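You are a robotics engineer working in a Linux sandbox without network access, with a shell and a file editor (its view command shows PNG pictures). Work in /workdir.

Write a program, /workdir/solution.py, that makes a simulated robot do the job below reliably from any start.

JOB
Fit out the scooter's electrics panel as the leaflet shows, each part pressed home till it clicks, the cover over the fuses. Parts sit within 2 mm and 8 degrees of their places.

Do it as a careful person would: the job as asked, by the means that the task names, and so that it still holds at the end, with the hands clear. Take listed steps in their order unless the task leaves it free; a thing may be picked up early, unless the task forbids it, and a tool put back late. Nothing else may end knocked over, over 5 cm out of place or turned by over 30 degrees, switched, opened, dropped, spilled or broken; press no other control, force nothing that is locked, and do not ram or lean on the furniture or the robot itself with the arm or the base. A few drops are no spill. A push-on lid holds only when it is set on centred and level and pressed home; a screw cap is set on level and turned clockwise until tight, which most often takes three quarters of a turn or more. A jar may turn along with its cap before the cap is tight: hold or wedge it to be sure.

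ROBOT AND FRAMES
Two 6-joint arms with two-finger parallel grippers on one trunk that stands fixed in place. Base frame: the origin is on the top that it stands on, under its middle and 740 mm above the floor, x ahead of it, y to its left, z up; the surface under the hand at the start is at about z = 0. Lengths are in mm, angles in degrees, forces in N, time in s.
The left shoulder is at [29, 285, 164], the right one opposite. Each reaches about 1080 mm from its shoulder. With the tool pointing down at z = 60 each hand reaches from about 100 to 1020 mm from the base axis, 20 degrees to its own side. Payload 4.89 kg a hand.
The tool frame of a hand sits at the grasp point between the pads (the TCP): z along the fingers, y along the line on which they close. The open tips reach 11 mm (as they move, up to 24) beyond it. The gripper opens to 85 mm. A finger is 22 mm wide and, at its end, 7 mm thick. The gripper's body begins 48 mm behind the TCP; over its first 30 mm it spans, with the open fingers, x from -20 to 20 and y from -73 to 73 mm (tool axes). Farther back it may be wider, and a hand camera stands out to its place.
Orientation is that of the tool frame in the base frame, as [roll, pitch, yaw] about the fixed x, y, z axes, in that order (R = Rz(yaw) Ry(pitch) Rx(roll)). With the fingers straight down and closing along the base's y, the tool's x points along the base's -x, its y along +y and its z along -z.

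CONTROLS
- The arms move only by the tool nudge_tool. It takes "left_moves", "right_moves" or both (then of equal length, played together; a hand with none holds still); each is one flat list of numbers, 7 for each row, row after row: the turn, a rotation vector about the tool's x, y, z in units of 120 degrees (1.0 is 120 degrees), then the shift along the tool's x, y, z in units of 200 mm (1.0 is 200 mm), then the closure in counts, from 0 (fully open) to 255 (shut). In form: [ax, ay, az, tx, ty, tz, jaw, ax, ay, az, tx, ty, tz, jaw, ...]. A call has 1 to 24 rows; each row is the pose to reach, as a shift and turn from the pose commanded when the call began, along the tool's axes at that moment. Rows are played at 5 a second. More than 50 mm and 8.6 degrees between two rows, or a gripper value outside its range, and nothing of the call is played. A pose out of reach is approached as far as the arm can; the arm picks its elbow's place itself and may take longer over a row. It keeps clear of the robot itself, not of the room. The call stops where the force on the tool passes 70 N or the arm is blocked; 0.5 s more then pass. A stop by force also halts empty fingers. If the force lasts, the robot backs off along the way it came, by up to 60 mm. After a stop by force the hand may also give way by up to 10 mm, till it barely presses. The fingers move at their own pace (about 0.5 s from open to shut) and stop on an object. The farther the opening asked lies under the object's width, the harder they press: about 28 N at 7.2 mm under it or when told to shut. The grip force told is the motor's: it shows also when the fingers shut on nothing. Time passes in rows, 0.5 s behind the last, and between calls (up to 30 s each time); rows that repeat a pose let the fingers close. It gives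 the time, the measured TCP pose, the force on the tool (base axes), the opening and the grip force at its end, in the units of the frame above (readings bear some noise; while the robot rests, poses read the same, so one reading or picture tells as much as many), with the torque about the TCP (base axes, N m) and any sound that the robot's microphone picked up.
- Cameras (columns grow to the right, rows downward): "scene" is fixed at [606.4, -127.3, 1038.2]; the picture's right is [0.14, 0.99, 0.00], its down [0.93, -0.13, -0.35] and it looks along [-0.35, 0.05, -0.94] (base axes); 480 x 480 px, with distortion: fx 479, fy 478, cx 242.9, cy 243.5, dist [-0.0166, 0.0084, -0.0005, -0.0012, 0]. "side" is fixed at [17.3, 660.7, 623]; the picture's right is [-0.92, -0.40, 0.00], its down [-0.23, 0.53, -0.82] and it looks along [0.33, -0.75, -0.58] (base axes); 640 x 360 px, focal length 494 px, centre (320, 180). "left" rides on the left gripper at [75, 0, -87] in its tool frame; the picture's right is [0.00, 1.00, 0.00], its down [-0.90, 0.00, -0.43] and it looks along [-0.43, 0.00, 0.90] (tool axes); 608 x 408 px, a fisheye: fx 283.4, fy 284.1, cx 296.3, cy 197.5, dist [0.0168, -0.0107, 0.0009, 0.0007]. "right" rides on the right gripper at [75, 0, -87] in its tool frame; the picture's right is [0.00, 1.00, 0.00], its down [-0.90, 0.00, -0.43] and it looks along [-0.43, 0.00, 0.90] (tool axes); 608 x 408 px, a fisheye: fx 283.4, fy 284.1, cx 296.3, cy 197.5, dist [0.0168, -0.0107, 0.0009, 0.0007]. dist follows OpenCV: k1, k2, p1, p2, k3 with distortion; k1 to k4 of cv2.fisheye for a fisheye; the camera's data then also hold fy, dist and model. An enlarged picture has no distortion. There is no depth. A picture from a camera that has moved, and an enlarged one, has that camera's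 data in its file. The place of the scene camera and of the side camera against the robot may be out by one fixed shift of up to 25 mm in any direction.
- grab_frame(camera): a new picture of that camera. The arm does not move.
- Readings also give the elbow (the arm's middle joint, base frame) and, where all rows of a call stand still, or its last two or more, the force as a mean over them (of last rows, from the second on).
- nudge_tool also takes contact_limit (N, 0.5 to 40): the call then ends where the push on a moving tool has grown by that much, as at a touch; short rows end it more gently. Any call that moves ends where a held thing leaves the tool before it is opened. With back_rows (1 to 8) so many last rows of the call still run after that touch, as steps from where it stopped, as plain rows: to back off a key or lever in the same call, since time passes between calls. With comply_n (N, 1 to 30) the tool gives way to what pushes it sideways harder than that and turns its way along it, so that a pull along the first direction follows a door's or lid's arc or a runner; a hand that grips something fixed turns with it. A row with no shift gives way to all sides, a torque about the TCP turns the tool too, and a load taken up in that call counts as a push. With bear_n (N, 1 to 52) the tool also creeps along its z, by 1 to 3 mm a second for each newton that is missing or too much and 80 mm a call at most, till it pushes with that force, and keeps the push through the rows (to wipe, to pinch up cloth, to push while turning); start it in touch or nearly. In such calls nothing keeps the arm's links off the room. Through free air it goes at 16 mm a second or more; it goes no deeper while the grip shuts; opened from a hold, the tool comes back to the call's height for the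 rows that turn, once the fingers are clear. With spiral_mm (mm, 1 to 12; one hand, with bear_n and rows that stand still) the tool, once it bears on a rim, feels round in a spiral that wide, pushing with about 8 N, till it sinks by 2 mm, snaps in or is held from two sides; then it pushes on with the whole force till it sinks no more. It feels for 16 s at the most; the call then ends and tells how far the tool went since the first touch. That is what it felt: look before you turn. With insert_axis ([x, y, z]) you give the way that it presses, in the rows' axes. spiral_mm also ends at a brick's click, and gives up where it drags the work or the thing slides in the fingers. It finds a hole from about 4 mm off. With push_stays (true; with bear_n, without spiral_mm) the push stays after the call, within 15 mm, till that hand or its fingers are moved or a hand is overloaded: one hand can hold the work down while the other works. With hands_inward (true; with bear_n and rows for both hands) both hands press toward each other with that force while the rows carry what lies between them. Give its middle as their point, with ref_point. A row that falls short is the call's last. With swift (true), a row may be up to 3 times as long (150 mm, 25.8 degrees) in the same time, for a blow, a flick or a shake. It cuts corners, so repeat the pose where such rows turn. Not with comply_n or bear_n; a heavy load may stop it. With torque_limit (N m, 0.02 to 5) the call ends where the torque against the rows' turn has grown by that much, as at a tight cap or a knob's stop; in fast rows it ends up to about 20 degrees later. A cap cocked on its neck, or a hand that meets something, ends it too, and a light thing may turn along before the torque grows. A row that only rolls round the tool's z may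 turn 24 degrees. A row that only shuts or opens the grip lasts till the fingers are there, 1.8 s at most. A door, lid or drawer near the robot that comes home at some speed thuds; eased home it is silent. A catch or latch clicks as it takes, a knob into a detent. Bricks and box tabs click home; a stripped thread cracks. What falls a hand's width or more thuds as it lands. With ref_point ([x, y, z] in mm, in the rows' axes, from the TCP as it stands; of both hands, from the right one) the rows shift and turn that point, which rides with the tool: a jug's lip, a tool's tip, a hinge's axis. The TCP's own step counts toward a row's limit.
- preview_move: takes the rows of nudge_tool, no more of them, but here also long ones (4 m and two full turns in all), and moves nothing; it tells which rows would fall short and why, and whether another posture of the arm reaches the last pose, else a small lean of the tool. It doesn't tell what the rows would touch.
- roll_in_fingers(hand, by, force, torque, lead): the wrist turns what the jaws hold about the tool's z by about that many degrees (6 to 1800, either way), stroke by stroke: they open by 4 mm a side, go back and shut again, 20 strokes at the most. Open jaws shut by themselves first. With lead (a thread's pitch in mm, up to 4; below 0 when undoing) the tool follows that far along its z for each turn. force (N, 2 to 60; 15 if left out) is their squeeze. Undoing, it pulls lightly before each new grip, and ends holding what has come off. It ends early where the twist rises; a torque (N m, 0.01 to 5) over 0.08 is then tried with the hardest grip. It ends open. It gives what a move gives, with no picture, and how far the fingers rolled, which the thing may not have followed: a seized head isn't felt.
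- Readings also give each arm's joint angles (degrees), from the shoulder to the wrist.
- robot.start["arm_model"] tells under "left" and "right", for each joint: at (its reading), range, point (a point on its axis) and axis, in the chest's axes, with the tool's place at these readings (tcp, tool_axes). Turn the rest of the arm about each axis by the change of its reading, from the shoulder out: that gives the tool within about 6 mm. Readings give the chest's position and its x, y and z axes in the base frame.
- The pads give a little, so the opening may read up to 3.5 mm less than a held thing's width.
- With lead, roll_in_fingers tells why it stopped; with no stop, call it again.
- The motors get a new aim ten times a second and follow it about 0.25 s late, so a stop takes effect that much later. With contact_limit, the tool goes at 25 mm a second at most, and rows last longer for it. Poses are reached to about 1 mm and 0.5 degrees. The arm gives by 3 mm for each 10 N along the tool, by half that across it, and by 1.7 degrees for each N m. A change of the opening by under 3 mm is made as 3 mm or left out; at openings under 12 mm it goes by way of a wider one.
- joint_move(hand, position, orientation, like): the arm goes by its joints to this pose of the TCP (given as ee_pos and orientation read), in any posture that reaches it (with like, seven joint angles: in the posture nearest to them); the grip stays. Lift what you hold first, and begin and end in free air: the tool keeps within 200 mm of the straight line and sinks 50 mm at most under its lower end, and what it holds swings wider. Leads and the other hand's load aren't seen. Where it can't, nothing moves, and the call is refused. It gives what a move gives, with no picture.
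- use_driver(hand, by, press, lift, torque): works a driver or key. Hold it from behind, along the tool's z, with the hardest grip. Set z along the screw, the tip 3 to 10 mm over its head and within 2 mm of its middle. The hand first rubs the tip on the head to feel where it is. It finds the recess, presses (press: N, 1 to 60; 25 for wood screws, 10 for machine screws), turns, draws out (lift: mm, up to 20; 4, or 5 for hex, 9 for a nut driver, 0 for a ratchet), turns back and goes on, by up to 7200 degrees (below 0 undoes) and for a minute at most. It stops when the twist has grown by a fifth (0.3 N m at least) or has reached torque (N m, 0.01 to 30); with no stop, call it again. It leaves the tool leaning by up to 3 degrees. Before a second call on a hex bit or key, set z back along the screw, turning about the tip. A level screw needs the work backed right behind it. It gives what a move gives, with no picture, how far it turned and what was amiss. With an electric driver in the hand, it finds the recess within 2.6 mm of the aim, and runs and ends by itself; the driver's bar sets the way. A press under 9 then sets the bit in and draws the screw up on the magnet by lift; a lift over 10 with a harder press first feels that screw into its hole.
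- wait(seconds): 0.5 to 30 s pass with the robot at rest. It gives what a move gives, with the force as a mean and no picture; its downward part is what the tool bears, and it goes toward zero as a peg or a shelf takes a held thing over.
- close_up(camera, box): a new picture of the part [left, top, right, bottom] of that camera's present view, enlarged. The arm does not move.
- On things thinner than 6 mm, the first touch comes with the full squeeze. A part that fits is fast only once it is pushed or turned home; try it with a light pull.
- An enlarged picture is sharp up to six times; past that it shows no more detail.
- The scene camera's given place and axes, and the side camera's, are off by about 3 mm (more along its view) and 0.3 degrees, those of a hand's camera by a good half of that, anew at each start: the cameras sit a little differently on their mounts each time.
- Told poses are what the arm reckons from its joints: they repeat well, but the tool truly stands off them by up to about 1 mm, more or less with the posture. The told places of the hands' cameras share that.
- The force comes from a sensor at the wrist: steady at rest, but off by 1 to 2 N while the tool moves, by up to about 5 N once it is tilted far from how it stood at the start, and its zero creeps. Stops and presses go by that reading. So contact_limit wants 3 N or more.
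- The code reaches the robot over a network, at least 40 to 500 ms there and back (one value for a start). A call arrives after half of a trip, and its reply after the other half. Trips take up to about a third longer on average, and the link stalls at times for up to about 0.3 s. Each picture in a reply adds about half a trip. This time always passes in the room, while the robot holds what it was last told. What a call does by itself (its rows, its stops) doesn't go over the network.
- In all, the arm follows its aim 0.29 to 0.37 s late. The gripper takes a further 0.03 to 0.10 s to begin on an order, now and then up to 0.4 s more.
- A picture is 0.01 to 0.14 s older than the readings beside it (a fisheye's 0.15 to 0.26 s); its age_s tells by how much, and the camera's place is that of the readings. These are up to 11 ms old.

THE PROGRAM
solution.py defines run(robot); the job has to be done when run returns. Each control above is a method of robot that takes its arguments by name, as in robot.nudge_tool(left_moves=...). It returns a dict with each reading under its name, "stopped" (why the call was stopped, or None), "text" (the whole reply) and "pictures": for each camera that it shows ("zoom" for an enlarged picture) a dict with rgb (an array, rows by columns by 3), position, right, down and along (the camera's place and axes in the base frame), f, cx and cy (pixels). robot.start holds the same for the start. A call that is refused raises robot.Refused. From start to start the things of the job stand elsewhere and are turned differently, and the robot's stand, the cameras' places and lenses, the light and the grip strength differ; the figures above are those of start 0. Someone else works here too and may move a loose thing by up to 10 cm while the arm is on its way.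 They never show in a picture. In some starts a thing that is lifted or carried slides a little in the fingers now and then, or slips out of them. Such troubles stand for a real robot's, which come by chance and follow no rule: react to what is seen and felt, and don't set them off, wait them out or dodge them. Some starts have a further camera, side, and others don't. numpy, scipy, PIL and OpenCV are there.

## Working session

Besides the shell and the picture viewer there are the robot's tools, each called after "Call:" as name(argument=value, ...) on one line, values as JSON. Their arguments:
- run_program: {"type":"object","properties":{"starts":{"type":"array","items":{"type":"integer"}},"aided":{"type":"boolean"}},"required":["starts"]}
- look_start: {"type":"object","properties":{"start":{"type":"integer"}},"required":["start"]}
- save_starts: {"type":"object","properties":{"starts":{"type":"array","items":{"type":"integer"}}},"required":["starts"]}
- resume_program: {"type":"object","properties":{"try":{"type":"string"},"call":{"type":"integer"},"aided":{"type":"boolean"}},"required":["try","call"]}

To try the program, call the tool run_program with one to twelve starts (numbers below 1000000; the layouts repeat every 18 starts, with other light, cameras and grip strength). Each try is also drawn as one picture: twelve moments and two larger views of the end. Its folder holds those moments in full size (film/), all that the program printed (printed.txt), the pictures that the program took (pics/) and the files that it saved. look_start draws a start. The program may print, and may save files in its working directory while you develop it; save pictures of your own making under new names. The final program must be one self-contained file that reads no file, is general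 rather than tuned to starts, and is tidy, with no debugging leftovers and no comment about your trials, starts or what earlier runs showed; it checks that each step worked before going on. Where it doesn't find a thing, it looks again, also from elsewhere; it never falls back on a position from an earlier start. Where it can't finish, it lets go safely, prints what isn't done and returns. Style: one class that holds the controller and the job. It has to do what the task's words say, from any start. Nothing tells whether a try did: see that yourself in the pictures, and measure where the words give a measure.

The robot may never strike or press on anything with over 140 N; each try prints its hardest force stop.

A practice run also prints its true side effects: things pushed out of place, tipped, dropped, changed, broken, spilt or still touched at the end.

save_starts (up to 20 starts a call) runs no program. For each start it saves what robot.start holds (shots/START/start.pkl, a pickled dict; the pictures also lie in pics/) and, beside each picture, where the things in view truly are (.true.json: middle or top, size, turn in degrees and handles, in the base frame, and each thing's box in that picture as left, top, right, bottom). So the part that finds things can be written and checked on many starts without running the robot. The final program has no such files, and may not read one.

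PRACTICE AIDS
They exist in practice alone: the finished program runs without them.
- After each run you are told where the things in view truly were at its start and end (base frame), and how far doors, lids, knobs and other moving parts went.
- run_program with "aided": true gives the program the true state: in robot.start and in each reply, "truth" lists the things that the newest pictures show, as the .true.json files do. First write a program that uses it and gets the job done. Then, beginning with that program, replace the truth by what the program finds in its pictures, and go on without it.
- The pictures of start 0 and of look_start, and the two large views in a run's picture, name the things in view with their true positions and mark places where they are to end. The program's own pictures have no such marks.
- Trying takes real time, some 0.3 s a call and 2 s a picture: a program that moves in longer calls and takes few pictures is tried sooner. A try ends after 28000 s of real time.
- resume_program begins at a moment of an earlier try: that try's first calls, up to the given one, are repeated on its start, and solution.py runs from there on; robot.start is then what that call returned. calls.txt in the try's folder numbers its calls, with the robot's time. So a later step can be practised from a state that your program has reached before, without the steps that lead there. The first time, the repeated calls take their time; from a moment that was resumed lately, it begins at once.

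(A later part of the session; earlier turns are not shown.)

```bash
cd /workdir && cat src/g_look.py src/h_work.py debug.py
```

```text
    # ------------------------------------------------------------ looking

    def view(self, hand, picture):
        view, tool = view_of(picture), self.tool(hand)
        view.pose[:3, 3] -= tool[:3, :3] @ self.mounts[hand]
        view.blinds = hand_blinds(tool, self.opening(hand))
        return view

    def look(self, hand):
        return self.view(hand, self.call("grab_frame", camera=hand)["pictures"][hand])

    def zoom(self, hand, point, radius):
        lens = self.lenses[hand]
        lens.pose = self.tool(hand) @ MOUNT
        size, half = np.array(lens.rgb.shape[1::-1]), min(max(51.0, radius * scale_at(lens, point)), 200.0)
        middle = np.clip(project(lens, point), half, size - half)
        frame = [*map(float, middle - half), *map(float, middle + half)]
        return self.view(hand, self.call("close_up", camera=hand, box=frame)["pictures"]["zoom"])

    def calibrate(self, hand):
        """Finds from the open pads how far the hand's camera sits off its told place."""
        tool, pads = self.tool(hand), [pad_lines(self.opening(hand))]
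        view = self.zoom(hand, tool[:3, 3], 62)
        view.blinds, starts = [], itertools.product((-2.5, 0, 2.5), (-1, 1), (-2.5, 0, 2.5))
        best = max((fit(view, pads, tool @ shift(*start), [3, 3, 3, 0, 0, 0], tool, reach=2) for start in starts),
                   key=lambda found: found.score)
        if best.score > 0.6:
            self.mounts[hand] += (inverse(tool) @ best.pose)[:3, 3]

    def bulk(self, hand):
        """What stands between a hand's camera and the table, besides its own fingers."""
        things = POST + limb_obstacles(self.arms[OTHER[hand]], self.joints(OTHER[hand]))
        return things + [piece for side, arm in self.arms.items() for piece in trunk_obstacles(arm, self.joints(side))]

    def table_chart(self, hand, view):
        chart = chart_of(view, grown(self.bulk(hand), 2))
        chart.seen &= chart.steep
        chart.table = self.table_tones[hand] if hand in self.table_tones else table_tone(chart)
        return chart

    def survey(self):
        """Finds the panel, the leaflet, the fuse block and the table's edges, and then the parts."""
        for hand in SIDE:
            self.rise(hand, max(350 - self.tool(hand)[2, 3], 0))
        views, charts = [], []
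        for hand, station in STATIONS:
            self.travel(hand, station)
            if not self.mounts[hand].any():
                self.calibrate(hand)
            views.append(self.look(hand))
            charts.append(self.table_chart(hand, views[-1]))
            self.table_tones[hand] = charts[-1].table
        self.edges = table_edges(charts)
        guesses = faces(charts, "grey", shift(z=PANEL_TOP), 2 * PANEL[0].half[:2],
                        pose_grid(range(200, 560, 15), range(-300, 301, 15), range(-90, 90, 12)))
        rough = fixture(views, PANEL, itertools.islice(guesses, 2), (0, 180))
        if rough.score < 0.4:
            raise Setback("the panel is not to be seen")
        self.panel = rough.pose
        for chart in charts:
            chart.seen &= ~shadow(chart, placed(self.panel, PANEL[:1] + PANEL_FITTINGS), 4)
        leaflet = next(faces(charts, "white", SHEET_LEAN @ shift(z=100) @ turn("y", 90), (200, 420),
                             pose_grid(range(380, 760, 12), range(-360, 361, 15), range(-30, 31, 10))))
        sheet = fixture(views, [SHEET], [leaflet @ SHEET_LEAN])
        self.tall_things = leaflet_obstacles(sheet.pose @ inverse(SHEET_LEAN) if sheet.score > 0.4 else leaflet)
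        for chart in charts:
            chart.seen &= ~shadow(chart, self.tall_things, 6)
        guesses = faces(charts, "brown", shift(z=5), 2 * BLOCK[0].half[:2],
                        pose_grid(range(140, 600, 12), range(-500, 501, 20), range(-90, 90, 15)))
        blocks = [fixture(views, BLOCK, [guess]) for guess in itertools.islice(guesses, 4)]
        self.block = blocks[np.argmax([block.score - 0.03 * rank for rank, block in enumerate(blocks)])].pose
        for hand, station in (STATIONS[3], STATIONS[2], STATIONS[1], STATIONS[0]):
            if len(self.loose) < len(PARTS):
                self.travel(hand, station)
                self.scan(hand)

    def examine(self, hand, point, radius, without):
        """An enlarged view of a place and its chart; the known things, but for one part, are marked in both."""
        view = self.zoom(hand, point, radius)
        chart = chart_of(view, self.tall_things, footprint(view.pose[:3, 3], point), (radius + 50,) * 2, 1.0)
        others = [thing for thing in self.flat_things(without) + self.bulk(hand)
                  if np.linalg.norm(thing[0][:2, 3] - point[:2]) < radius + 100 + np.linalg.norm(thing[1]) + thing[2]]
        chart.table, chart.known = self.table_tones[hand], shadow(chart, others, 2)
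        view.blinds += grown(others, -3) + self.tall_things
        return view, chart

    def scan(self, hand):
        """Looks for parts where none is known to lie, and forgets those that have gone."""
        chart = self.table_chart(hand, self.look(hand))
        self.eyes.append(chart.eye)
        x, y, (ahead, left, right) = chart.points[..., 0], chart.points[..., 1], np.subtract(self.edges, 10)
        chart.seen &= (x > 20) & (x < ahead) & (y < left) & (-y < right) & ~shadow(chart, self.tall_things, 6)
        for name, found in list(self.loose.items()):
            place = shadow(chart, placed(found.pose, PARTS[name].solids[:1]))
            if place.any() and colour_mask(chart, "table")[place].mean() > 0.9:
                self.leads[name] = self.loose.pop(name).pose[:3, 3]
        families = {}
        for name, part in PARTS.items():
            if name not in self.fitted:
                families.setdefault(part.solids[0].colour if part.solids[0].colour in HUES else "grey", []).append(name)
        for colour, names in families.items():
            mask = colour_mask(chart, colour)
            for _ in range(2 * len(names) + 1):
                found = blobs(chart, mask & ~shadow(chart, self.flat_things(), 3), *((6, 90) if colour in HUES else (10, 200)))
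                if not found:
                    break
                point, radius = found[0]
                if not self.identify(hand, names, point, radius):
                    mask &= np.linalg.norm(chart.points - point, axis=2) > radius + 2

    def identify(self, hand, names, point, radius):
        """Notes the part, out of some, that lies at a patch of the table. Tells whether there is one."""
        view, chart = self.examine(hand, point, min(radius, 75) + 22, None)
        sightings = {name: recognise(view, chart, PARTS[name], point,
                                     np.clip(radius + 6 - np.sort(PARTS[name].solids[0].half)[1], 9, 36)) for name in names}
        name = max(sightings, key=lambda name: sightings[name].score)
        found = sightings[name]
        if found.score < 0.5 or found.share < 0.6:
            if found.score > 0.3:
                self.leads[name] = point
            return False
        if name in self.loose and self.loose[name].score > found.score:
            return False
        self.loose[name] = found
        return True

    def viewpoint(self, point, distance):
        """A hand and a pose with a clear view of a point, if possible from where none has looked yet."""
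        room, options = self.room(), []
        for hand, yaw, tilt in itertools.product(SIDE, range(0, 360, 45), (-10, 10, 30)):
            sight = apply(turn("z", yaw) @ turn("y", tilt) @ DOWN, unit([-0.15, 0, 1]))
            eye = point - distance * sight
            tool = camera_pose(eye, yaw, tilt)
            cost = self.crowding(hand, tool, finger_sweep(OPEN, 0), room)
            if cost < np.inf and not hidden(point[None] + [0, 0, 8], eye, self.tall_things + POST)[0]:
                cost += np.abs(arm_joints(self.arms[hand], tool) - self.joints(hand)).max() / 120 + 4 * (1 + sight[2])
                options.append((cost + sum(np.linalg.norm(eye - old) < 70 for old in self.eyes), hand, tool))
        return min(options, key=lambda option: option[0])[1:] if options else None

    def lookouts(self, name):
        """Yields the places from which to look for a part, the likeliest first."""
        followed = None
        for place in [*STATIONS, *itertools.product((180, 480), (0, -280, 280, -480, 480))]:
            if name in self.leads and self.leads[name] is not followed:
                followed = self.leads[name]
                yield self.viewpoint(followed, 290)
            yield place if place[0] in SIDE else self.viewpoint(np.array([*place, 0.0]), 330)

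    def find(self, name):
        for lookout in self.lookouts(name):
            if lookout:
                self.travel(*lookout)
                self.set_jaws(lookout[0], OPEN)
                self.scan(lookout[0])
            if name in self.loose:
                return
        raise Setback("it is not to be seen")

    def relocate(self, hand, name):
        """Measures, from just above it, where a part lies now."""
        part, known = PARTS[name], self.loose[name].pose
        middle = middle_of(part, known)
        view, chart = self.examine(hand, middle, np.linalg.norm(part.solids[0].half) + 22, name)
        guesses = sweep(view, part.solids, [about(middle, turn("z", yaw)) @ known for yaw in (0, -5, 5)], 7, 0.8)
        same = [rested(view, chart, part, pose) for pose in [known, *guesses]]
        other = recognise(view, chart, part, middle, 12)
        other.score -= 0.05
        found = max([*same, other], key=lambda result: result.score)
        if found.score < 0.45:
            self.leads[name] = self.loose.pop(name).pose[:3, 3]
            raise Setback("it is not where it was")
        leaning = fit(view, part.solids, found.pose, [2, 2, 2, 8, 8, 3], reach=1.5)
        pose = leaning.pose if leaning.score > found.edges + 0.1 else found.pose
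        found.pose = min((pose @ way for way in ways_of(part)), key=lambda turned: apart(turned, known)[1])
        self.loose[name] = found

    def measure_hold(self, view):
        """Finds how the held part sits in the fingers."""
        hold, tool = self.hold, self.tool(self.hold.hand)
        part, pose = PARTS[hold.name], tool @ hold.pose
        middle, along, across = middle_of(part, pose), pose[:3, 2], tool[:3, 1]
        axes, results = pose_of(np.array([np.cross(across, along), across, along]).T), []
        for x, z, pitch in [(0, 0, 0), *itertools.product((-5, 0, 5), (-5, 0, 5), (-10, 0, 10))]:
            start = shift(*tool[:3, :3] @ [x, 0, z]) @ about(middle, spin(pitch * across)) @ pose
            found = fit(view, part.solids, start, [2, 1, 2, 0.5, 4, 4 if part.solids[0].round else 0.5], axes)
            moved = np.linalg.norm(middle_of(part, found.pose) - middle) + apart(found.pose, pose)[1] / 3
            results.append((found.score - 0.012 * moved - 0.05 * (moved > 3), found))
        found = max(results, key=lambda result: result[0])[1]
        if found.score > 0.3:
            hold.pose = inverse(tool) @ found.pose
        return found

    def measure_panel(self, view, blinds=()):
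        """The panel's pose as one view shows it, which is truest for the arm's posture of the moment."""
        parts = [thing for name, seat in self.fitted.items() for thing in placed(self.panel @ seat, hull_of(PARTS[name]))]
        found = max((fit(view, PANEL, shift(x, y) @ self.panel, [3, 3, 0.7, 0, 0, 0.6], blinds=[*blinds, *parts])
                     for x, y in ((0, 0), (-2, -2), (-2, 2), (2, -2), (2, 2))), key=lambda found: found.score)
        return found.pose if found.score > 0.3 else self.panel

    # ------------------------------------------------------------ handling

    def pick(self, name):
        """Takes a part up. Tells whether the grip is meant to seat it."""
        part, plan = PARTS[name], self.plan_pick(name)
        if plan is None:
            raise Setback("the fingers cannot get at it")
        hand, width = plan.hand, plan.grasp.width
        self.jaws[hand] = width + plan.slack
        self.travel(hand, shift(z=HOVER) @ plan.tool)
        self.relocate(hand, name)
        fresh = self.pick_option(name, hand, plan.grasp, self.loose[name].pose, self.room(name))
        if fresh.cost > plan.cost + 2 or np.greater(apart(fresh.tool, plan.tool), (15, 15)).any():
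            raise Setback("it lies otherwise than it seemed")
        self.jaws[hand] = width + fresh.slack
        self.glide(hand, shift(z=HOVER - 5) @ fresh.tool)
        self.glide(hand, shift(z=5) @ fresh.tool, contact_limit=7)
        self.settle(hand, fresh.tool, contact_limit=7)
        self.set_jaws(hand, 0)
        self.leads[name] = self.loose.pop(name).pose[:3, 3]
        if not -4 < self.opening(hand) - width < 2:
            self.set_jaws(hand, width + fresh.slack)
            raise Setback("the fingers did not shut on it")
        self.hold = Record(name=name, hand=hand, pose=fresh.held, width=width, direct=plan.direct)
        self.rise(hand, HOVER)

    def let_go(self, slack):
        hand, width, self.hold = self.hold.hand, self.hold.width, None
        self.set_jaws(hand, width + slack)
        self.rise(hand, HOVER)

    def lay_down(self):
        """Lays the held part where the next grip can seat it."""
        hold, room = self.hold, self.room()
        rests = self.good_rests(hold.name, self.tool(hold.hand)[:3, 3], room)
        rest = self.rest_option(hold.name, hold.hand, hold.pose, hold.width, rests, room)
        if rest.cost == np.inf:
            raise Setback("there is no place to lay it down")
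        goal = rest.pose @ inverse(hold.pose)
        self.travel(hold.hand, shift(z=HOVER) @ goal)
        self.glide(hold.hand, shift(z=14) @ goal)
        start = self.tool(hold.hand)
        self.play(hold.hand, [between(start, goal, share) for share in (*np.linspace(0.3, 1, 8), 1)], contact_limit=5)
        self.loose[hold.name] = Record(pose=rest.pose, score=0.5)
        self.let_go(rest.slack)

    def press(self, hand, goal):
        """Pushes down to a pose and past it till something clicks, and eases off again. Tells whether it clicked."""
        free, clicked = self.upward_force(hand), False
        depth = self.tool(hand)[2, 3] - goal[2, 3]
        for step in (depth - 5, 4.5, 3, 3, 3, 3):
            here = self.tool(hand)
            reply = self.play(hand, [shift(z=-step * share) @ here for share in (0.34, 0.67, 1, 1)])
            push, height = self.upward_force(hand) - free, self.tool(hand)[2, 3] - goal[2, 3]
            clicked = "snap" in reply["text"] or "click" in reply["text"]
            if clicked or reply["stopped"] or push > 40 or (push > 14 and height > SOCKET_DEPTH - 1.5):
                break
        if push > 5:
            self.play(hand, [shift(z=(push - 2) / 3.5) @ self.tool(hand)] * 2)
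        return clicked

    def insert(self, seat):
        """Plugs the held part in."""
        hold, hand, part = self.hold, self.hold.hand, PARTS[self.hold.name]
        goal = self.panel @ seat.pose @ inverse(hold.pose)
        self.travel(hand, shift(z=SEAT_HOVER) @ goal)
        for attempt in range(3):
            view = self.zoom(hand, middle_of(part, self.tool(hand) @ hold.pose) - [0, 0, 15], 75)
            self.measure_hold(view)
            panel = self.measure_panel(view, placed(self.tool(hand) @ hold.pose, part.solids))
            goal = panel @ seat.pose @ inverse(hold.pose)
            self.settle(hand, shift(z=SOCKET_DEPTH + 4) @ goal)
            if self.press(hand, goal):
                self.fitted[hold.name] = seat.pose
                self.let_go(seat.slack)
                return
            self.glide(hand, shift(z=SEAT_HOVER) @ goal)
        hold.direct = False
        raise Setback("it does not click home")

    def recover(self):
        """Lifts a hand that has got stuck low down."""
        for hand in SIDE:
            if self.tool(hand)[2, 3] < 90:
                self.rise(hand, 30)

    # ------------------------------------------------------------ the job

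    def fit_part(self, name):
        for _ in range(8):
            try:
                if not self.hold:
                    if name not in self.loose:
                        self.find(name)
                    self.pick(name)
                hold = self.hold
                seat = self.seat_option(name, hold.hand, hold.pose, hold.width, self.room())
                if hold.direct and seat.cost < np.inf:
                    return self.insert(seat)
                self.lay_down()
            except Setback as setback:
                print(f"{name}: {setback}")
                self.recover()

    def run(self):
        self.survey()
        for name in PARTS:
            self.fit_part(name)
        for hand in SIDE:
            self.travel(hand, PARK[hand])
        for name in PARTS:
            if name not in self.fitted:
                print(f"Not done: the {name} is not fitted.")


def run(robot):
    PanelJob(robot).run()


# ================= development logging (not part of the final program)
import os, pickle, time, traceback
np.set_printoptions(precision=2, suppress=True, linewidth=200)
LOG = open('log.txt', 'w'); COUNT = [0, 0]; JOB = [None]
def log(*a): print('[%d %.0f]' % (COUNT[1], JOB[0].now['t']), *a, file=LOG, flush=True)
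def tilt_of(T): return round(np.degrees(np.arccos(min(1, -T[2, 2]))))
def snap(v, items, tag):
    im = v.rgb[..., ::-1].copy()
    for solids, pose, bl in items:
        if pose is not None:
            for p in outline(v, solids, pose, bl).pixels: cv2.circle(im, tuple(np.round(p * 16).astype(int)), 14, (0, 255, 0), -1, cv2.LINE_AA, 4)
    cv2.imwrite('d%03d_%s.jpg' % (COUNT[1], tag.replace(' ', '_')), im)
def wrap(name):
    def deco(f):
        old = getattr(PanelJob, name); setattr(PanelJob, name, lambda s, *a, **k: f(s, lambda *b, **c: old(s, *b, **c), *a, **k))
    return deco
@wrap('call')
def _(s, old, control, **k):
    JOB[0] = s; COUNT[1] += 1; r = old(control, **k)
    extra = [l for l in r['text'].split('\n') if not l.startswith(('left', 'right', 't:', 'chest'))]
    if control == 'preview_move' or r.get('stopped') or any('heard' in l for l in extra): log('  reply', control, r.get('stopped'), extra)
    if getattr(s, 'verbose', 0) and control == 'nudge_tool':
        h = 'left' if 'left_moves' in k else 'right'; log('    ', np.array(r[h + '_ee_pos']), 'F', np.array(r[h + '_wrist_force']), 'op', r[h + '_opening'])
    return r
@wrap('view')
def _(s, old, hand, p):
    v = s.last = old(hand, p); v.tool = s.tool(hand); v.hand = hand; v.opening = s.opening(hand)
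    pickle.dump(Record(**{**vars(v), 'rgb': cv2.imencode('.png', v.rgb)[1]}), open('v%03d.pkl' % COUNT[1], 'wb')); return v
@wrap('calibrate')
def _(s, old, hand): old(hand); log('mount', hand, s.mounts[hand])
@wrap('survey')
def _(s, old):
    old(); log('panel', s.panel[:3, 3], round(bearing(s.panel[:3, 0]), 2), 'block', s.block[:2, 3], 'leaf', s.tall_things[0][0][:3, 3], 'edges', np.array(s.edges), 'missing', [n for n in PARTS if n not in s.loose])
_recognise = recognise; SEEN = []
def recognise(view, chart, part, *a, **k):
    r = _recognise(view, chart, part, *a, **k); SEEN.append(([n for n, p in PARTS.items() if p is part][0], r)); return r
@wrap('identify')
def _(s, old, hand, names, point, radius, *a):
    SEEN.clear(); ok = old(hand, names, point, radius, *a); R = sorted(SEEN, key=lambda x: -x[1].score); n, r = R[0]
    log('identify', ok, point[:2], round(radius), [(m, round(x.score, 2)) for m, x in R[:2]], r.pose is not None and (r.pose[:3, 3], r.pose[2, 2].round(1), round(r.share, 2)))
    snap(s.last, [(PARTS[n].solids, r.pose, ())], 'id ' + n); return ok
@wrap('plan_pick')
def _(s, old, name):
    t = time.process_time(); p = old(name)
    log('PLAN', name, p and (p.hand, 'direct' if p.direct else 'relay', 'tilt', tilt_of(p.tool), 'camera', 'top' if p.tool[2, 0] > 0 else 'low', 'w', float(p.grasp.width), 'slack', p.slack, round(p.total, 1)), '%.1fs' % (time.process_time() - t)); return p
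@wrap('relocate')
def _(s, old, hand, name):
    P = s.loose[name].pose; SEEN.clear()
    try: old(hand, name)
    except Setback:
        log('relocate FAILED', [round(r.score, 2) for _, r in SEEN]); snap(s.last, [(PARTS[name].solids, P, ())], 'gone ' + name); raise
    r = s.loose[name]; log('relocate', r.pose[:3, 3], 'moved', np.array(apart(P, r.pose)), 'score %.2f edges %.2f' % (r.score, r.edges), 'up', r.pose[2, :3]); snap(s.last, [(PARTS[name].solids, r.pose, ())], 'at ' + name)
@wrap('set_jaws')
def _(s, old, hand, o):
    old(hand, o)
    if o == 0: log('shut', s.opening(hand), s.now[hand + '_grip_force'], 'F', np.array(s.now[hand + '_wrist_force']))
@wrap('measure_hold')
def _(s, old, v, *a, **k):
    H = s.hold.pose; r = old(v, *a, **k); c = PARTS[s.hold.name].solids[0].centre
    log('hold', apply(s.hold.pose, c) - apply(H, c), rotation_vector(s.hold.pose @ inverse(H)), 'score %.2f share %.2f' % (r.score, r.share), 'tilt', tilt_of(s.tool(s.hold.hand)), 'camera', 'top' if s.tool(s.hold.hand)[2, 0] > 0 else 'low')
    snap(v, [(PARTS[s.hold.name].solids, r.pose, ())], 'hold ' + s.hold.name); return r
@wrap('measure_panel')
def _(s, old, v, blinds=()):
    P = old(v, blinds); log('panel off', P[:3, 3] - s.panel[:3, 3], round(bearing(P[:3, 0]), 2))
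    if s.hold: snap(v, [(PARTS[s.hold.name].solids, s.tool(s.hold.hand) @ s.hold.pose, ()), (PANEL, P, blinds)], 'hold ' + s.hold.name)
    return P
@wrap('press')
def _(s, old, hand, goal, *a, **k):
    log('press to', goal[:3, 3], 'F', np.array(s.now[hand + '_wrist_force'])); s.verbose = 1
    try: r = old(hand, goal, *a, **k)
    finally: s.verbose = 0
    log('PRESSED', s.hold and s.hold.name, r); return r
@wrap('lay_down')
def _(s, old, *a):
    n = s.hold.name; old(*a); log('laid', n, s.loose[n].pose[:3, 3] if n in s.loose else None)
_print = print
def print(*a, **k):
    if 'file' not in k: log('!!', *a)
    _print(*a, **k)
_run = run
def run(robot):
    try: _run(robot)
    except Exception: log('CRASH', traceback.format_exc()); _print('CRASH', traceback.format_exc()[-600:])
    log('END cpu %.0f' % time.process_time())
```

```bash
cd /workdir && cat dev.py mont.py; ls runs | tail -8; ls runs/009_start0 | head -20; grep -v "^\[[0-9 ]*\]      " runs/009_start1/log.txt | cut -c1-200 | head -150
```

```text
import pickle,glob,time,sys,json
open('/tmp/all.py','w').write(''.join(open(f).read() for f in sorted(glob.glob('/workdir/src/[a-h]_*.py')))); exec(compile(open('/tmp/all.py').read(),'/tmp/all.py','exec'))
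from mont import mont
np.set_printoptions(precision=2,suppress=True,linewidth=170)
def shots(path): return pickle.load(open(path+'/shots.pkl','rb'))
def bgr(a): return np.ascontiguousarray(a[...,::-1])
def old_blinds(tool,opening):
    return placed(tool,finger_solids(opening)+[box((40,130,45),-93),box((75,75,60),-150)])
def prep(v):
    if not hasattr(v,'blinds'): v.blinds=hand_blinds(v.tool,v.opening)
    return v
def draw(v,solids,pose,blinds=(),im=None,col=(0,255,0),crop=None,size=300):
    im=bgr(v.rgb).copy() if im is None else im
    e=outline(v,solids,pose,blinds)
    if crop:
        c=project(v,apply(pose,solids[0].centre)); r=crop*scale_at(v,pose[:3,3]); k=size/2/r
        M=np.array([[k,0,size/2-k*c[0]],[0,k,size/2-k*c[1]]]); im=cv2.warpAffine(im,M,(size,size),flags=cv2.INTER_CUBIC); px=e.pixels*k+M[:,2]
    else: px=e.pixels
    for p,w in zip(px,e.weights): cv2.circle(im,tuple(np.round(p*16).astype(int)),14,col if w>.9 else (255,255,0),-1,cv2.LINE_AA,4)
    return im
RUNS={int(p.split('start')[1]):p for p in glob.glob('/workdir/runs/00[67]_start*')}
import sys,cv2,numpy as np
def mont(files,out,cols,scale=1.0,crop=None,labels=None):
    ims=[]
    for i,f in enumerate(files):
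        im=cv2.imread(f) if isinstance(f,str) else f
        if im is None: continue
        if crop: im=im[crop[1]:crop[3],crop[0]:crop[2]]
        im=cv2.resize(im,None,fx=scale,fy=scale,interpolation=cv2.INTER_CUBIC if scale>1 else cv2.INTER_AREA)
        if labels: cv2.putText(im,str(labels[i]),(3,14),0,0.5,(0,255,255),1)
        ims.append(im)
    h=max(i.shape[0] for i in ims);w=max(i.shape[1] for i in ims)
    rows=(len(ims)+cols-1)//cols
    M=np.zeros((rows*h,cols*w,3),np.uint8)
    for k,im in enumerate(ims):
        M[k//cols*h:k//cols*h+im.shape[0],k%cols*w:k%cols*w+im.shape[1]]=im
    cv2.imwrite(out,M)
if __name__=='__main__':
    mont(sys.argv[4:],sys.argv[1],int(sys.argv[2]),float(sys.argv[3]),labels=[f.split('/')[-1][:-4] for f in sys.argv[4:]])
008_start2
008_start20
008_start38
008_start56
009_start0
009_start1
009_start2
009_start4
calls.txt
d016_id_fuse_cover.jpg
d017_id_flasher_relay.jpg
d018_id_diode_pack.jpg
d019_id_lamp_relay.jpg
d020_id_ignition_unit.jpg
d021_id_green_fuse.jpg
d022_id_red_fuse.jpg
d023_id_orange_fuse.jpg
d026_id_voltage_regulator.jpg
d027_id_yellow_fuse.jpg
d028_id_blue_fuse.jpg
d034_id_fuse_cover.jpg
d035_id_flasher_relay.jpg
d038_id_starter_relay.jpg
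d039_id_flasher_relay.jpg
d043_id_voltage_regulator.jpg
d044_id_red_fuse.jpg
d065_id_starter_relay.jpg
d066_id_red_fuse.jpg
[5 10] mount left [ 1.37  1.1  -2.16]
[11 21] mount right [ 2.86  2.05 -1.93]
[16 25] identify True [500. 207.] 48 [('fuse cover', np.float64(1.0)), ('voltage regulator', np.float64(0.5))] (array([496.34, 201.86,  -0.  ]), np.float64(1.0), np.float64(0.82))
[17 25] identify True [ 489.49 -130.18] 30 [('voltage regulator', np.float64(0.78)), ('flasher relay', np.float64(0.44))] (array([ 484.26, -130.94,   -0.  ]), np.float64(1.0), np.float64(1.0))
[18 25] identify True [390.   200.75] 19 [('starter relay', np.float64(0.64)), ('voltage regulator', np.float64(0.5))] (array([370.8 , 180.24,  14.  ]), np.float64(0.0), np.float64(1.0))
[19 25] identify True [297. 236.] 21 [('flasher relay', np.float64(0.68)), ('voltage regulator', np.float64(0.5))] (array([321.85, 218.4 ,  15.44]), np.float64(-0.0), np.float64(1.0))
[20 25] identify True [329.1  145.45] 15 [('diode pack', np.float64(0.76)), ('flasher relay', np.float64(0.52))] (array([316.35, 143.52,   8.  ]), np.float64(-0.0), np.float64(1.0))
[21 25] identify True [524. -29.] 21 [('lamp relay', np.float64(0.86))] (array([507.26, -12.91,  14.  ]), np.float64(-0.0), np.float64(1.0))
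[22 25] identify True [ 456.53 -304.68] 11 [('yellow fuse', np.float64(0.91))] (array([ 463.44, -293.94,    2.6 ]), np.float64(0.0), np.float64(1.0))
[23 25] identify True [ 188.68 -303.47] 11 [('blue fuse', np.float64(0.91))] (array([ 202.94, -304.77,    2.6 ]), np.float64(0.0), np.float64(1.0))
[24 25] identify True [ 472. -255.] 10 [('red fuse', np.float64(0.96))] (array([ 478.65, -264.78,    2.6 ]), np.float64(-0.0), np.float64(1.0))
[25 25] identify True [ 390.09 -274.64] 10 [('orange fuse', np.float64(0.93))] (array([ 379.49, -280.74,    2.6 ]), np.float64(-0.0), np.float64(1.0))
[28 52] identify True [ 581.39 -425.83] 37 [('ignition unit', np.float64(0.75))] (array([ 570.11, -421.03,   -0.  ]), np.float64(1.0), np.float64(1.0))
[29 52] identify True [ 412.44 -489.83] 10 [('green fuse', np.float64(0.91))] (array([ 399.13, -484.05,    2.6 ]), np.float64(0.0), np.float64(1.0))
[29 52] panel [359.9 -68.6  -0. ] 0.06 block [ 288.96 -341.05] leaf [652.29   7.42 130.24] edges [639. 585. 693.] missing []
[29 52] PLAN starter relay ('left', 'direct', 'tilt', 30, 'camera', 'low', 'w', 28.0, 'slack', 13, np.float64(0.9)) 0.8s
[33 66] relocate FAILED [np.float64(-0.14)]
[33 66] !! starter relay: it is not where it was
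[38 73] identify True [420.53 124.51] 21 [('starter relay', np.float64(0.67)), ('voltage regulator', np.float64(0.63))] (array([398.9 , 123.93,  14.  ]), np.float64(0.0), np.float64(1.0))
[38 73] PLAN starter relay ('left', 'direct', 'tilt', 30, 'camera', 'low', 'w', 28.0, 'slack', 7, np.float64(1.9)) 0.8s
[40 81] relocate [397.18 122.56  12.19] moved [2.85 1.27] score 0.63 edges 0.63 up [0.   1.   0.02]
[40 81] !! starter relay: it lies otherwise than it seemed
[41 83] PLAN starter relay ('left', 'direct', 'tilt', 29, 'camera', 'low', 'w', 28.0, 'slack', 7, np.float64(2.5)) 0.6s
[43 85] relocate [397.11 122.53  12.19] moved [0.08 0.08] score 0.78 edges 0.91 up [0.   1.   0.02]
[48 94] shut 28.1 27.1 F [1.4 0.3 0.3]
[51 102] hold [ 1.04  0.38 -0.22] [-0.   -1.97  0.02] score 0.95 share 0.52 tilt 60 camera top
[51 102] panel off [ 0.57 -1.03 -1.78] 0.08
[54 107] press to [382.59  25.78  57.51] F [-4.7 -4.1  2.5]
[58 114]   reply nudge_tool None ['heard: snap']
[59 116] PRESSED starter relay True
[61 119] PLAN lamp relay ('right', 'direct', 'tilt', 30, 'camera', 'top', 'w', 28.0, 'slack', 13, np.float64(2.9)) 0.6s
[65 132] relocate [508.7  -12.04  13.97] moved [1.68 3.87] score 0.89 edges 0.77 up [-0.04  1.   -0.05]
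[65 132] !! lamp relay: it lies otherwise than it seemed
[66 134] PLAN lamp relay ('right', 'relay', 'tilt', 12, 'camera', 'low', 'w', 28.0, 'slack', 13, np.float64(2.9)) 4.7s
[68 141] relocate [509.83 -13.28  13.77] moved [1.69 2.73] score 0.72 edges 0.66 up [ 0.01  1.   -0.04]
[74 152] shut 28.1 27.3 F [-0.3  0.  -0.3]
[80 167] laid lamp relay [500.   -2.5  14. ]
[80 167] PLAN lamp relay ('right', 'direct', 'tilt', 45, 'camera', 'top', 'w', 28.0, 'slack', 13, np.float64(0.8)) 0.6s
[82 171] relocate [500.42  -1.72  14.  ] moved [0.88 0.19] score 0.89 edges 0.77 up [ 0.  1. -0.]
[86 180] shut 28.1 27.2 F [0.4 0.2 0.7]
[90 188] hold [-0.46  0.44  0.53] [-0.07  0.65  0.07] score 0.86 share 0.61 tilt 45 camera low
[90 188] panel off [-0.45 -1.21 -0.09] 0.56
[93 193] press to [390.55 -29.92  59.57] F [ 0.2  0.3 -1.5]
[97 200]   reply nudge_tool None ['heard: snap']
[98 202] PRESSED lamp relay True
[100 205] PLAN flasher relay ('right', 'direct', 'tilt', 31, 'camera', 'low', 'w', 30.0, 'slack', 13, np.float64(1.8)) 0.6s
[102 209] relocate FAILED [np.float64(0.31)]
[102 209] !! flasher relay: it is not where it was
[108 222] identify True [294.9  214.56] 23 [('flasher relay', np.float64(0.77)), ('voltage regulator', np.float64(0.55))] (array([325.15, 225.84,  15.  ]), np.float64(0.0), np.float64(1.0))
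[108 222] PLAN flasher relay ('right', 'direct', 'tilt', 30, 'camera', 'low', 'w', 30.0, 'slack', 13, np.float64(1.8)) 0.6s
[111 235] relocate FAILED [np.float64(0.24)]
[111 235] !! flasher relay: it is not where it was
[117 247] identify True [309. 212.] 21 [('flasher relay', np.float64(0.84)), ('voltage regulator', np.float64(0.6))] (array([325.28, 224.74,  15.  ]), np.float64(0.0), np.float64(1.0))
[117 247] PLAN flasher relay ('right', 'direct', 'tilt', 30, 'camera', 'low', 'w', 30.0, 'slack', 13, np.float64(1.8)) 0.6s
[120 259] relocate FAILED [np.float64(0.2)]
[120 259] !! flasher relay: it is not where it was
[126 271] identify True [312. 219.] 20 [('flasher relay', np.float64(0.83)), ('voltage regulator', np.float64(0.57))] (array([325.6 , 225.34,  15.02]), np.float64(-0.0), np.float64(1.0))
[126 271] PLAN flasher relay ('right', 'direct', 'tilt', 30, 'camera', 'low', 'w', 30.0, 'slack', 13, np.float64(1.8)) 0.6s
[129 283] relocate FAILED [np.float64(0.16)]
[129 283] !! flasher relay: it is not where it was
[135 296] identify True [303. 227.] 22 [('flasher relay', np.float64(0.81)), ('voltage regulator', np.float64(0.56))] (array([324.64, 224.2 ,  15.  ]), np.float64(-0.0), np.float64(1.0))
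[135 296] PLAN flasher relay ('right', 'direct', 'tilt', 30, 'camera', 'low', 'w', 30.0, 'slack', 13, np.float64(1.8)) 0.5s
[138 309] relocate FAILED [np.float64(0.29)]
[138 309] !! flasher relay: it is not where it was
[144 322] identify True [301.83 208.93] 22 [('flasher relay', np.float64(0.75)), ('voltage regulator', np.float64(0.54))] (array([323.59, 225.96,  14.99]), np.float64(0.0), np.float64(1.0))
[144 322] PLAN flasher relay ('right', 'direct', 'tilt', 30, 'camera', 'low', 'w', 30.0, 'slack', 13, np.float64(1.8)) 0.5s
[147 334] relocate FAILED [np.float64(0.31)]
[147 334] !! flasher relay: it is not where it was
[153 347] identify True [293. 218.] 24 [('flasher relay', np.float64(0.76)), ('voltage regulator', np.float64(0.58))] (array([325.49, 225.52,  15.01]), np.float64(-0.0), np.float64(1.0))
[153 347] PLAN flasher relay ('right', 'direct', 'tilt', 30, 'camera', 'low', 'w', 30.0, 'slack', 13, np.float64(1.8)) 0.5s
[156 359] relocate FAILED [np.float64(0.26)]
[156 359] !! flasher relay: it is not where it was
[162 373] identify True [309. 228.] 21 [('flasher relay', np.float64(0.86)), ('voltage regulator', np.float64(0.56))] (array([324.12, 224.58,  15.  ]), np.float64(-0.0), np.float64(1.0))
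[162 373] PLAN flasher relay ('right', 'direct', 'tilt', 30, 'camera', 'low', 'w', 30.0, 'slack', 13, np.float64(1.8)) 0.5s
[165 387] relocate FAILED [np.float64(0.24)]
[165 387] !! flasher relay: it is not where it was
[166 389] PLAN voltage regulator ('right', 'direct', 'tilt', 0, 'camera', 'top', 'w', 46.0, 'slack', 13, np.float64(0.0)) 0.7s
[168 394] relocate [ 484.72 -130.47   -0.  ] moved [0.67 0.21] score 0.73 edges 0.73 up [-0.  0.  1.]
[173 404] shut 45.9 26.6 F [-0.3  0.3  2.9]
[176 411] hold [-0.64  0.59  1.04] [-0.03  0.55 -0.02] score 0.83 share 0.82 tilt 0 camera top
[176 411] panel off [-0.45 -0.93 -0.76] 0.36
[179 416] press to [ 329.44 -160.9    57.2 ] F [ 0.6  0.2 -0.5]
[184 425]   reply nudge_tool None ['heard: snap']
[185 427] PRESSED voltage regulator True
[187 431] PLAN ignition unit ('right', 'direct', 'tilt', 15, 'camera', 'low', 'w', 56.0, 'slack', 13, np.float64(0.1)) 0.3s
[189 435] relocate [ 572.42 -421.05   -1.48] moved [2.75 0.58] score 0.68 edges 0.43 up [-0.01 -0.    1.  ]
[195 446] shut 55.9 27.0 F [ 0.2  0.1 -0.4]
[198 450] hold [-0.87 -0.04  0.22] [ 0.18 -0.59 -0.12] score 0.83 share 0.76 tilt 15 camera low
[198 450] panel off [-0.95 -0.7  -0.86] 0.36
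[201 455] press to [ 401.66 -154.04   56.4 ] F [ 0.   0.5 -1.2]
[206 464]   reply nudge_tool None ['heard: snap']
[207 465] PRESSED ignition unit True
[209 469] PLAN diode pack ('right', 'direct', 'tilt', 30, 'camera', 'top', 'w', 22.0, 'slack', 13, np.float64(2.2)) 0.2s
[211 473] relocate [318.07 145.81   8.  ] moved [2.87 0.46] score 0.92 edges 0.84 up [-1.  0. -0.]
[217 484] shut 21.8 27.2 F [ 0.3 -0.1  0.6]
[220 491] hold [-0.62 -0.15 -0.62] [-0.04 -7.27  0.07] score 0.90 share 0.73 tilt 60 camera low
[220 491] panel off [-0.65 -1.08  0.05] 0.45
[222 495] press to [ 306.04 -104.92   58.42] F [-0.1 -0.2 -1.9]
[225 500]   reply nudge_tool None ['heard: snap']
[226 502] PRESSED diode pack True
[228 506] PLAN green fuse ('right', 'relay', 'tilt', 0, 'camera', 'low', 'w', 19.1, 'slack', 13, np.float64(4.3)) 0.9s
[230 512] relocate [ 399.32 -482.71    2.6 ] moved [1.35 0.04] score 0.95 edges 0.91 up [-0.  1. -0.]
[236 522] shut 19.2 26.9 F [-0.7  0.6  0.8]
[242 536] laid green fuse [ 393.5  -461.26    2.6 ]
[242 536] PLAN green fuse ('right', 'direct', 'tilt', 60, 'camera', 'top', 'w', 19.1, 'slack', 13, np.float64(2.3)) 0.1s
[244 539] relocate [ 392.89 -462.67    2.6 ] moved [1.54 0.6 ] score 0.96 edges 0.92 up [ 0.  1. -0.]
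[250 550] shut 18.9 27.3 F [ 0.1 -0.5 -0.5]
[254 558] hold [ 0.1   0.39 -0.17] [ 0.    0.23 -0.  ] score 0.86 share 0.71 tilt 30 camera low
[254 558] panel off [-1.42 -0.31 -0.75] 0.46
[255 561] press to [324.05 -89.91  56.28] F [-0.2 -0.1  0.2]
[258 566] PRESSED green fuse False
[260 567] hold [ 0.41 -0.33  0.04] [0.01 1.43 0.  ] score 0.85 share 0.71 tilt 30 camera low
[260 567] panel off [-1.13 -0.69 -0.66] 0.46
[263 572] press to [324.01 -90.43  56.12] F [-0.1 -0.1  0.3]
[266 577] PRESSED green fuse False
[268 578] hold [ 0.49  0.25 -0.15] [-0.03  1.14  0.04] score 0.82 share 0.71 tilt 32 camera low
[268 578] panel off [-1.39 -0.7  -0.82] 0.48
[270 582] press to [323.99 -90.33  55.7 ] F [ 0.3 -0.2  0.3]
[273 587] PRESSED green fuse False
[274 588] !! green fuse: it does not click home
[280 603] laid green fuse [ 200.  -113.     2.6]
[280 603] PLAN green fuse ('right', 'direct', 'tilt', 60, 'camera', 'top', 'w', 19.1, 'slack', 13, np.float64(2.3)) 0.2s
[282 604] relocate [ 199.96 -113.05    2.6 ] moved [0.07 0.19] score 0.96 edges 0.93 up [-0.  1.  0.]
[288 615] shut 18.9 26.4 F [ 0.5  0.  -1.2]
[291 622] hold [-0.14  0.28 -0.34] [-0.04 -0.45  0.06] score 0.80 share 0.71 tilt 30 camera low
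[291 622] panel off [-1.26 -0.47 -0.83] 0.52
[292 625] press to [324.1  -89.98  56.16] F [-0.1 -0.4  0.7]
[295 630] PRESSED green fuse False
[297 631] hold [ 0.12 -0.13 -0.53] [0.01 1.16 0.  ] score 0.85 share 0.71 tilt 30 camera low
[297 631] panel off [-1.22 -0.35 -0.7 ] 0.47
[298 633] press to [323.99 -89.86  55.5 ] F [0.5 0.1 0.5]
[301 638]   reply nudge_tool None ['heard: snap']
[302 640] PRESSED green fuse True
[304 643] PLAN yellow fuse ('right', 'relay', 'tilt', 0, 'camera', 'low', 'w', 19.1, 'slack', 13, np.float64(4.5)) 0.9s
[307 653] relocate [ 463.71 -293.52    2.6 ] moved [0.5  0.08] score 0.89 edges 0.88 up [0. 1. 0.]
[313 664] shut 18.9 26.3 F [0.3 0.  0. ]
[319 675] laid yellow fuse [ 456.5  -338.74    2.6 ]
[319 675] PLAN yellow fuse ('right', 'direct', 'tilt', 60, 'camera', 'top', 'w', 19.1, 'slack', 13, np.float64(2.4)) 0.2s
[321 680] relocate [ 456.97 -338.12    2.6 ] moved [0.78 0.22] score 0.96 edges 0.92 up [0. 1. 0.]
[327 690] shut 18.9 27.2 F [-0.1 -0.1 -0.4]
[331 699] hold [-0.66  0.51  0.2 ] [-0.02 -1.2   0.01] score 0.85 share 0.71 tilt 30 camera low
[331 699] panel off [-0.02 -1.34 -0.62] 0.47
[334 704] press to [324.03 -27.17  56.86] F [-0.2  0.2 -0.4]
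[340 715]   reply nudge_tool None ['heard: snap']
[341 716] PRESSED yellow fuse True
[343 720] PLAN blue fuse ('right', 'relay', 'tilt', 30, 'camera', 'top', 'w', 19.5, 'slack', 13, np.float64(6.4)) 0.9s
[346 728] relocate [ 202.73 -303.37    2.6 ] moved [1.42 0.09] score 0.98 edges 0.96 up [0. 1. 0.]
[352 739]   reply nudge_tool stopped in row 3 (right hand): the held thing left the tool; the commanded pose is now the measured one ['stopped in row 3 (right hand): the held thing left the tool; the 
[352 739] shut 0.0 17.4 F [0.3 0.8 0.9]
[353 741] !! blue fuse: the fingers did not shut on it
```

View /workdir/start0/pics/000_scene.png

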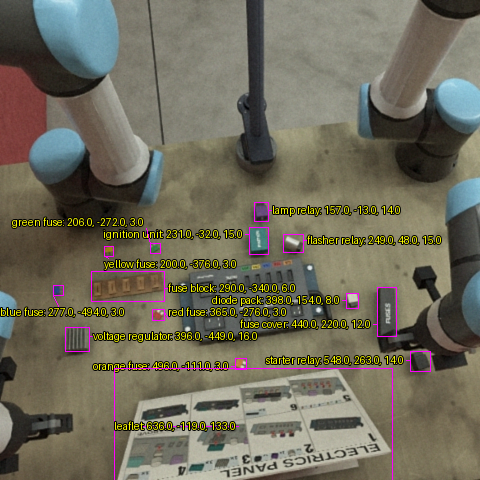

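```bash
cd /workdir && sed 's/np.float64//g' runs/009_start1/log.txt | grep -v "^\[[0-9 ]*\]      " | cut -c1-170 | sed -n '150,230p'
```

```text
[353 741] !! blue fuse: the fingers did not shut on it
[358 747] identify False [377. 245.] 11 [('flasher relay', 0.0), ('fuse cover', 0.0)] False
[359 747] identify True [ 195.38 -305.69] 10 [('blue fuse', (0.99))] (array([ 206.85, -310.34,    2.6 ]), (-0.0), (1.0))
[359 747] PLAN blue fuse ('right', 'relay', 'tilt', 30, 'camera', 'top', 'w', 19.5, 'slack', 13, (6.4)) 0.9s
[361 753] relocate [ 206.96 -310.2     2.6 ] moved [0.17 0.21] score 0.98 edges 0.97 up [0. 1. 0.]
[367 764] shut 0.0 21.4 F [0.  0.3 1.4]
[368 765] !! blue fuse: the fingers did not shut on it
[373 771] identify True [ 200.23 -315.77] 10 [('blue fuse', (0.94))] (array([ 210.12, -323.27,    2.6 ]), (0.0), (1.0))
[373 771] PLAN blue fuse ('right', 'relay', 'tilt', 30, 'camera', 'top', 'w', 19.5, 'slack', 13, (6.4)) 1.0s
[375 776] relocate [ 209.9 -322.7    2.6] moved [0.61 0.21] score 0.98 edges 0.96 up [0. 1. 0.]
[381 787] shut 0.0 20.9 F [-0.1  0.8  2.8]
[382 789] !! blue fuse: the fingers did not shut on it
[387 794] identify True [ 204. -326.] 10 [('blue fuse', (0.95))] (array([ 210.  , -339.37,    2.6 ]), (0.0), (1.0))
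[387 794] PLAN blue fuse ('right', 'direct', 'tilt', 60, 'camera', 'top', 'w', 19.1, 'slack', 13, (2.4)) 0.1s
[389 800] relocate [ 210.31 -340.83    2.6 ] moved [1.49 0.04] score 0.97 edges 0.95 up [0. 1. 0.]
[395 811] shut 18.9 26.1 F [-0.2 -0.1 -1.6]
[399 821] hold [-0.41  0.59 -0.38] [-0.01 -1.66 -0.  ] score 0.85 share 0.70 tilt 30 camera low
[399 821] panel off [ 0.41 -1.38 -0.75] 0.48
[402 826] press to [324.17  -3.88  56.48] F [ 0.   0.1 -0.8]
[408 837]   reply nudge_tool None ['heard: snap']
[409 838] PRESSED blue fuse True
[411 842] PLAN red fuse ('right', 'relay', 'tilt', 0, 'camera', 'top', 'w', 19.1, 'slack', 13, (4.4)) 1.0s
[414 852] relocate [ 478.55 -264.94    2.6 ] moved [0.19 0.06] score 0.92 edges 0.87 up [-0.  1. -0.]
[420 862] shut 18.9 26.9 F [0.1 0.1 0.2]
[427 881] laid red fuse [ 500.  -262.     2.6]
[427 881] PLAN red fuse ('right', 'direct', 'tilt', 60, 'camera', 'top', 'w', 19.1, 'slack', 13, (2.4)) 0.1s
[429 885] relocate [ 500.96 -262.32    2.6 ] moved [1.01 0.23] score 0.96 edges 0.93 up [-0.  1.  0.]
[435 896] shut 18.9 26.7 F [-0.2  0.3  1. ]
[439 904] hold [0.05 0.38 0.15] [-0.02  0.73  0.01] score 0.82 share 0.71 tilt 30 camera low
[439 904] panel off [ 0.37 -1.28 -0.77] 0.47
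[442 909] press to [324.15  20.91  56.33] F [-0.3  0.2 -0.5]
[445 914]   reply nudge_tool None ['heard: snap']
[446 916] PRESSED red fuse True
[448 919] PLAN orange fuse ('right', 'relay', 'tilt', 0, 'camera', 'top', 'w', 19.1, 'slack', 13, (3.8)) 1.0s
[450 926] relocate [ 379.21 -279.77    2.6 ] moved [1.01 0.48] score 0.90 edges 0.89 up [-0.  1. -0.]
[456 937] shut 18.9 26.9 F [-0.1  0.4  0. ]
[462 951] laid orange fuse [ 400.  -287.     2.6]
[462 951] PLAN orange fuse ('right', 'direct', 'tilt', 60, 'camera', 'top', 'w', 19.1, 'slack', 13, (1.7)) 0.2s
[464 955] relocate [ 400.54 -286.79    2.6 ] moved [0.58 0.01] score 0.96 edges 0.92 up [0. 1. 0.]
[470 966] shut 18.9 26.2 F [ 0.5 -0.9  0.4]
[474 975] hold [ 0.23  0.64 -0.88] [-0.03  0.62  0.03] score 0.81 share 0.70 tilt 30 camera low
[474 975] panel off [ 0.61 -1.36 -0.71] 0.41
[477 980] press to [324.06  44.16  55.64] F [-0.3  0.1 -0.4]
[480 986]   reply nudge_tool None ['heard: snap']
[481 987] PRESSED orange fuse True
[483 990] PLAN fuse cover ('left', 'direct', 'tilt', 0, 'camera', 'low', 'w', 33.0, 'slack', 13, (0.1)) 0.2s
[486 1000] relocate [500.13 202.32  -0.98] moved [3.94 0.51] score 0.88 edges 0.67 up [0. 0. 1.]
[492 1011] shut 32.9 26.8 F [-0.5  0.7  0.5]
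[496 1021] hold [-0.42  1.15 -0.78] [ 0.06 -0.1  -0.03] score 0.75 share 0.68 tilt 1 camera low
[496 1021] panel off [-0.61  0.16 -1.17] -0.05
[499 1026] press to [325.49 -21.81  48.11] F [-0.8  0.1  0.1]
[503 1033]   reply nudge_tool None ['heard: snap']
[504 1034] PRESSED fuse cover True
[507 1042] !! Not done: the flasher relay is not fitted.
[507 1042] END cpu 98
```

```bash
cd /workdir && R=runs/009_start1; python3 mont.py v/m.png 4 0.6 $R/d033_gone* $R/d038_id* $R/d040_at* $R/d065_at* $R/d102_gone* $R/d108_id* $R/d111_gone* $R/d346_at* $R/d254_hold* $R/d260_hold* $R/d297_hold* $R/d331_hold*; sed -n '/^\[255/,/^\[302/p' $R/log.txt | grep -A4 "press to" | cut -c1-120
```

```text
[255 561] press to [324.05 -89.91  56.28] F [-0.2 -0.1  0.2]
[256 562]      [324.5 -89.1  64.8] F [-0.9  2.4 11.2] op 18.9
[257 564]      [324.5 -89.   63.9] F [-3.4  2.3 21.8] op 18.9
[258 566]      [324.3 -88.9  64.2] F [-0.2  3.2  7.9] op 18.9
[258 566] PRESSED green fuse False
--
[263 572] press to [324.01 -90.43  56.12] F [-0.1 -0.1  0.3]
[264 574]      [324.7 -89.6  64.5] F [-2.7  3.3 10.2] op 18.9
[265 575]      [324.8 -89.5  64. ] F [-3.6  2.  21.2] op 18.9
[266 577]      [324.6 -89.4  64.2] F [-0.6  3.   7.3] op 18.9
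[266 577] PRESSED green fuse False
--
[270 582] press to [323.99 -90.33  55.7 ] F [ 0.3 -0.2  0.3]
[271 583]      [324.2 -89.8  63.9] F [-1.5 -1.4 11. ] op 18.9
[272 585]      [324.6 -89.3  63.2] F [-4.2 -0.2 22.9] op 18.9
[273 587]      [324.3 -89.3  63.5] F [-0.5  2.4  7.3] op 18.9
[273 587] PRESSED green fuse False
--
[292 625] press to [324.1  -89.98  56.16] F [-0.1 -0.4  0.7]
[293 626]      [324.3 -89.6  64.8] F [-1.5 -1.  10.8] op 18.9
[294 628]      [324.5 -89.4  64. ] F [-4.3 -1.5 21.3] op 18.9
[295 630]      [324.3 -89.5  64.3] F [0.  2.3 7.6] op 18.9
[295 630] PRESSED green fuse False
--
[298 633] press to [323.99 -89.86  55.5 ] F [0.5 0.1 0.5]
[299 635]      [324.4 -89.9  62.2] F [-2.6 -1.7  5.6] op 18.9
[300 637]      [324.2 -90.1  59.9] F [-3.4 -1.2 10.7] op 18.9
[301 638]   reply nudge_tool None ['heard: snap']
[301 638]      [324.3 -90.1  55.5] F [-2.  -0.4  7.6] op 18.9
```

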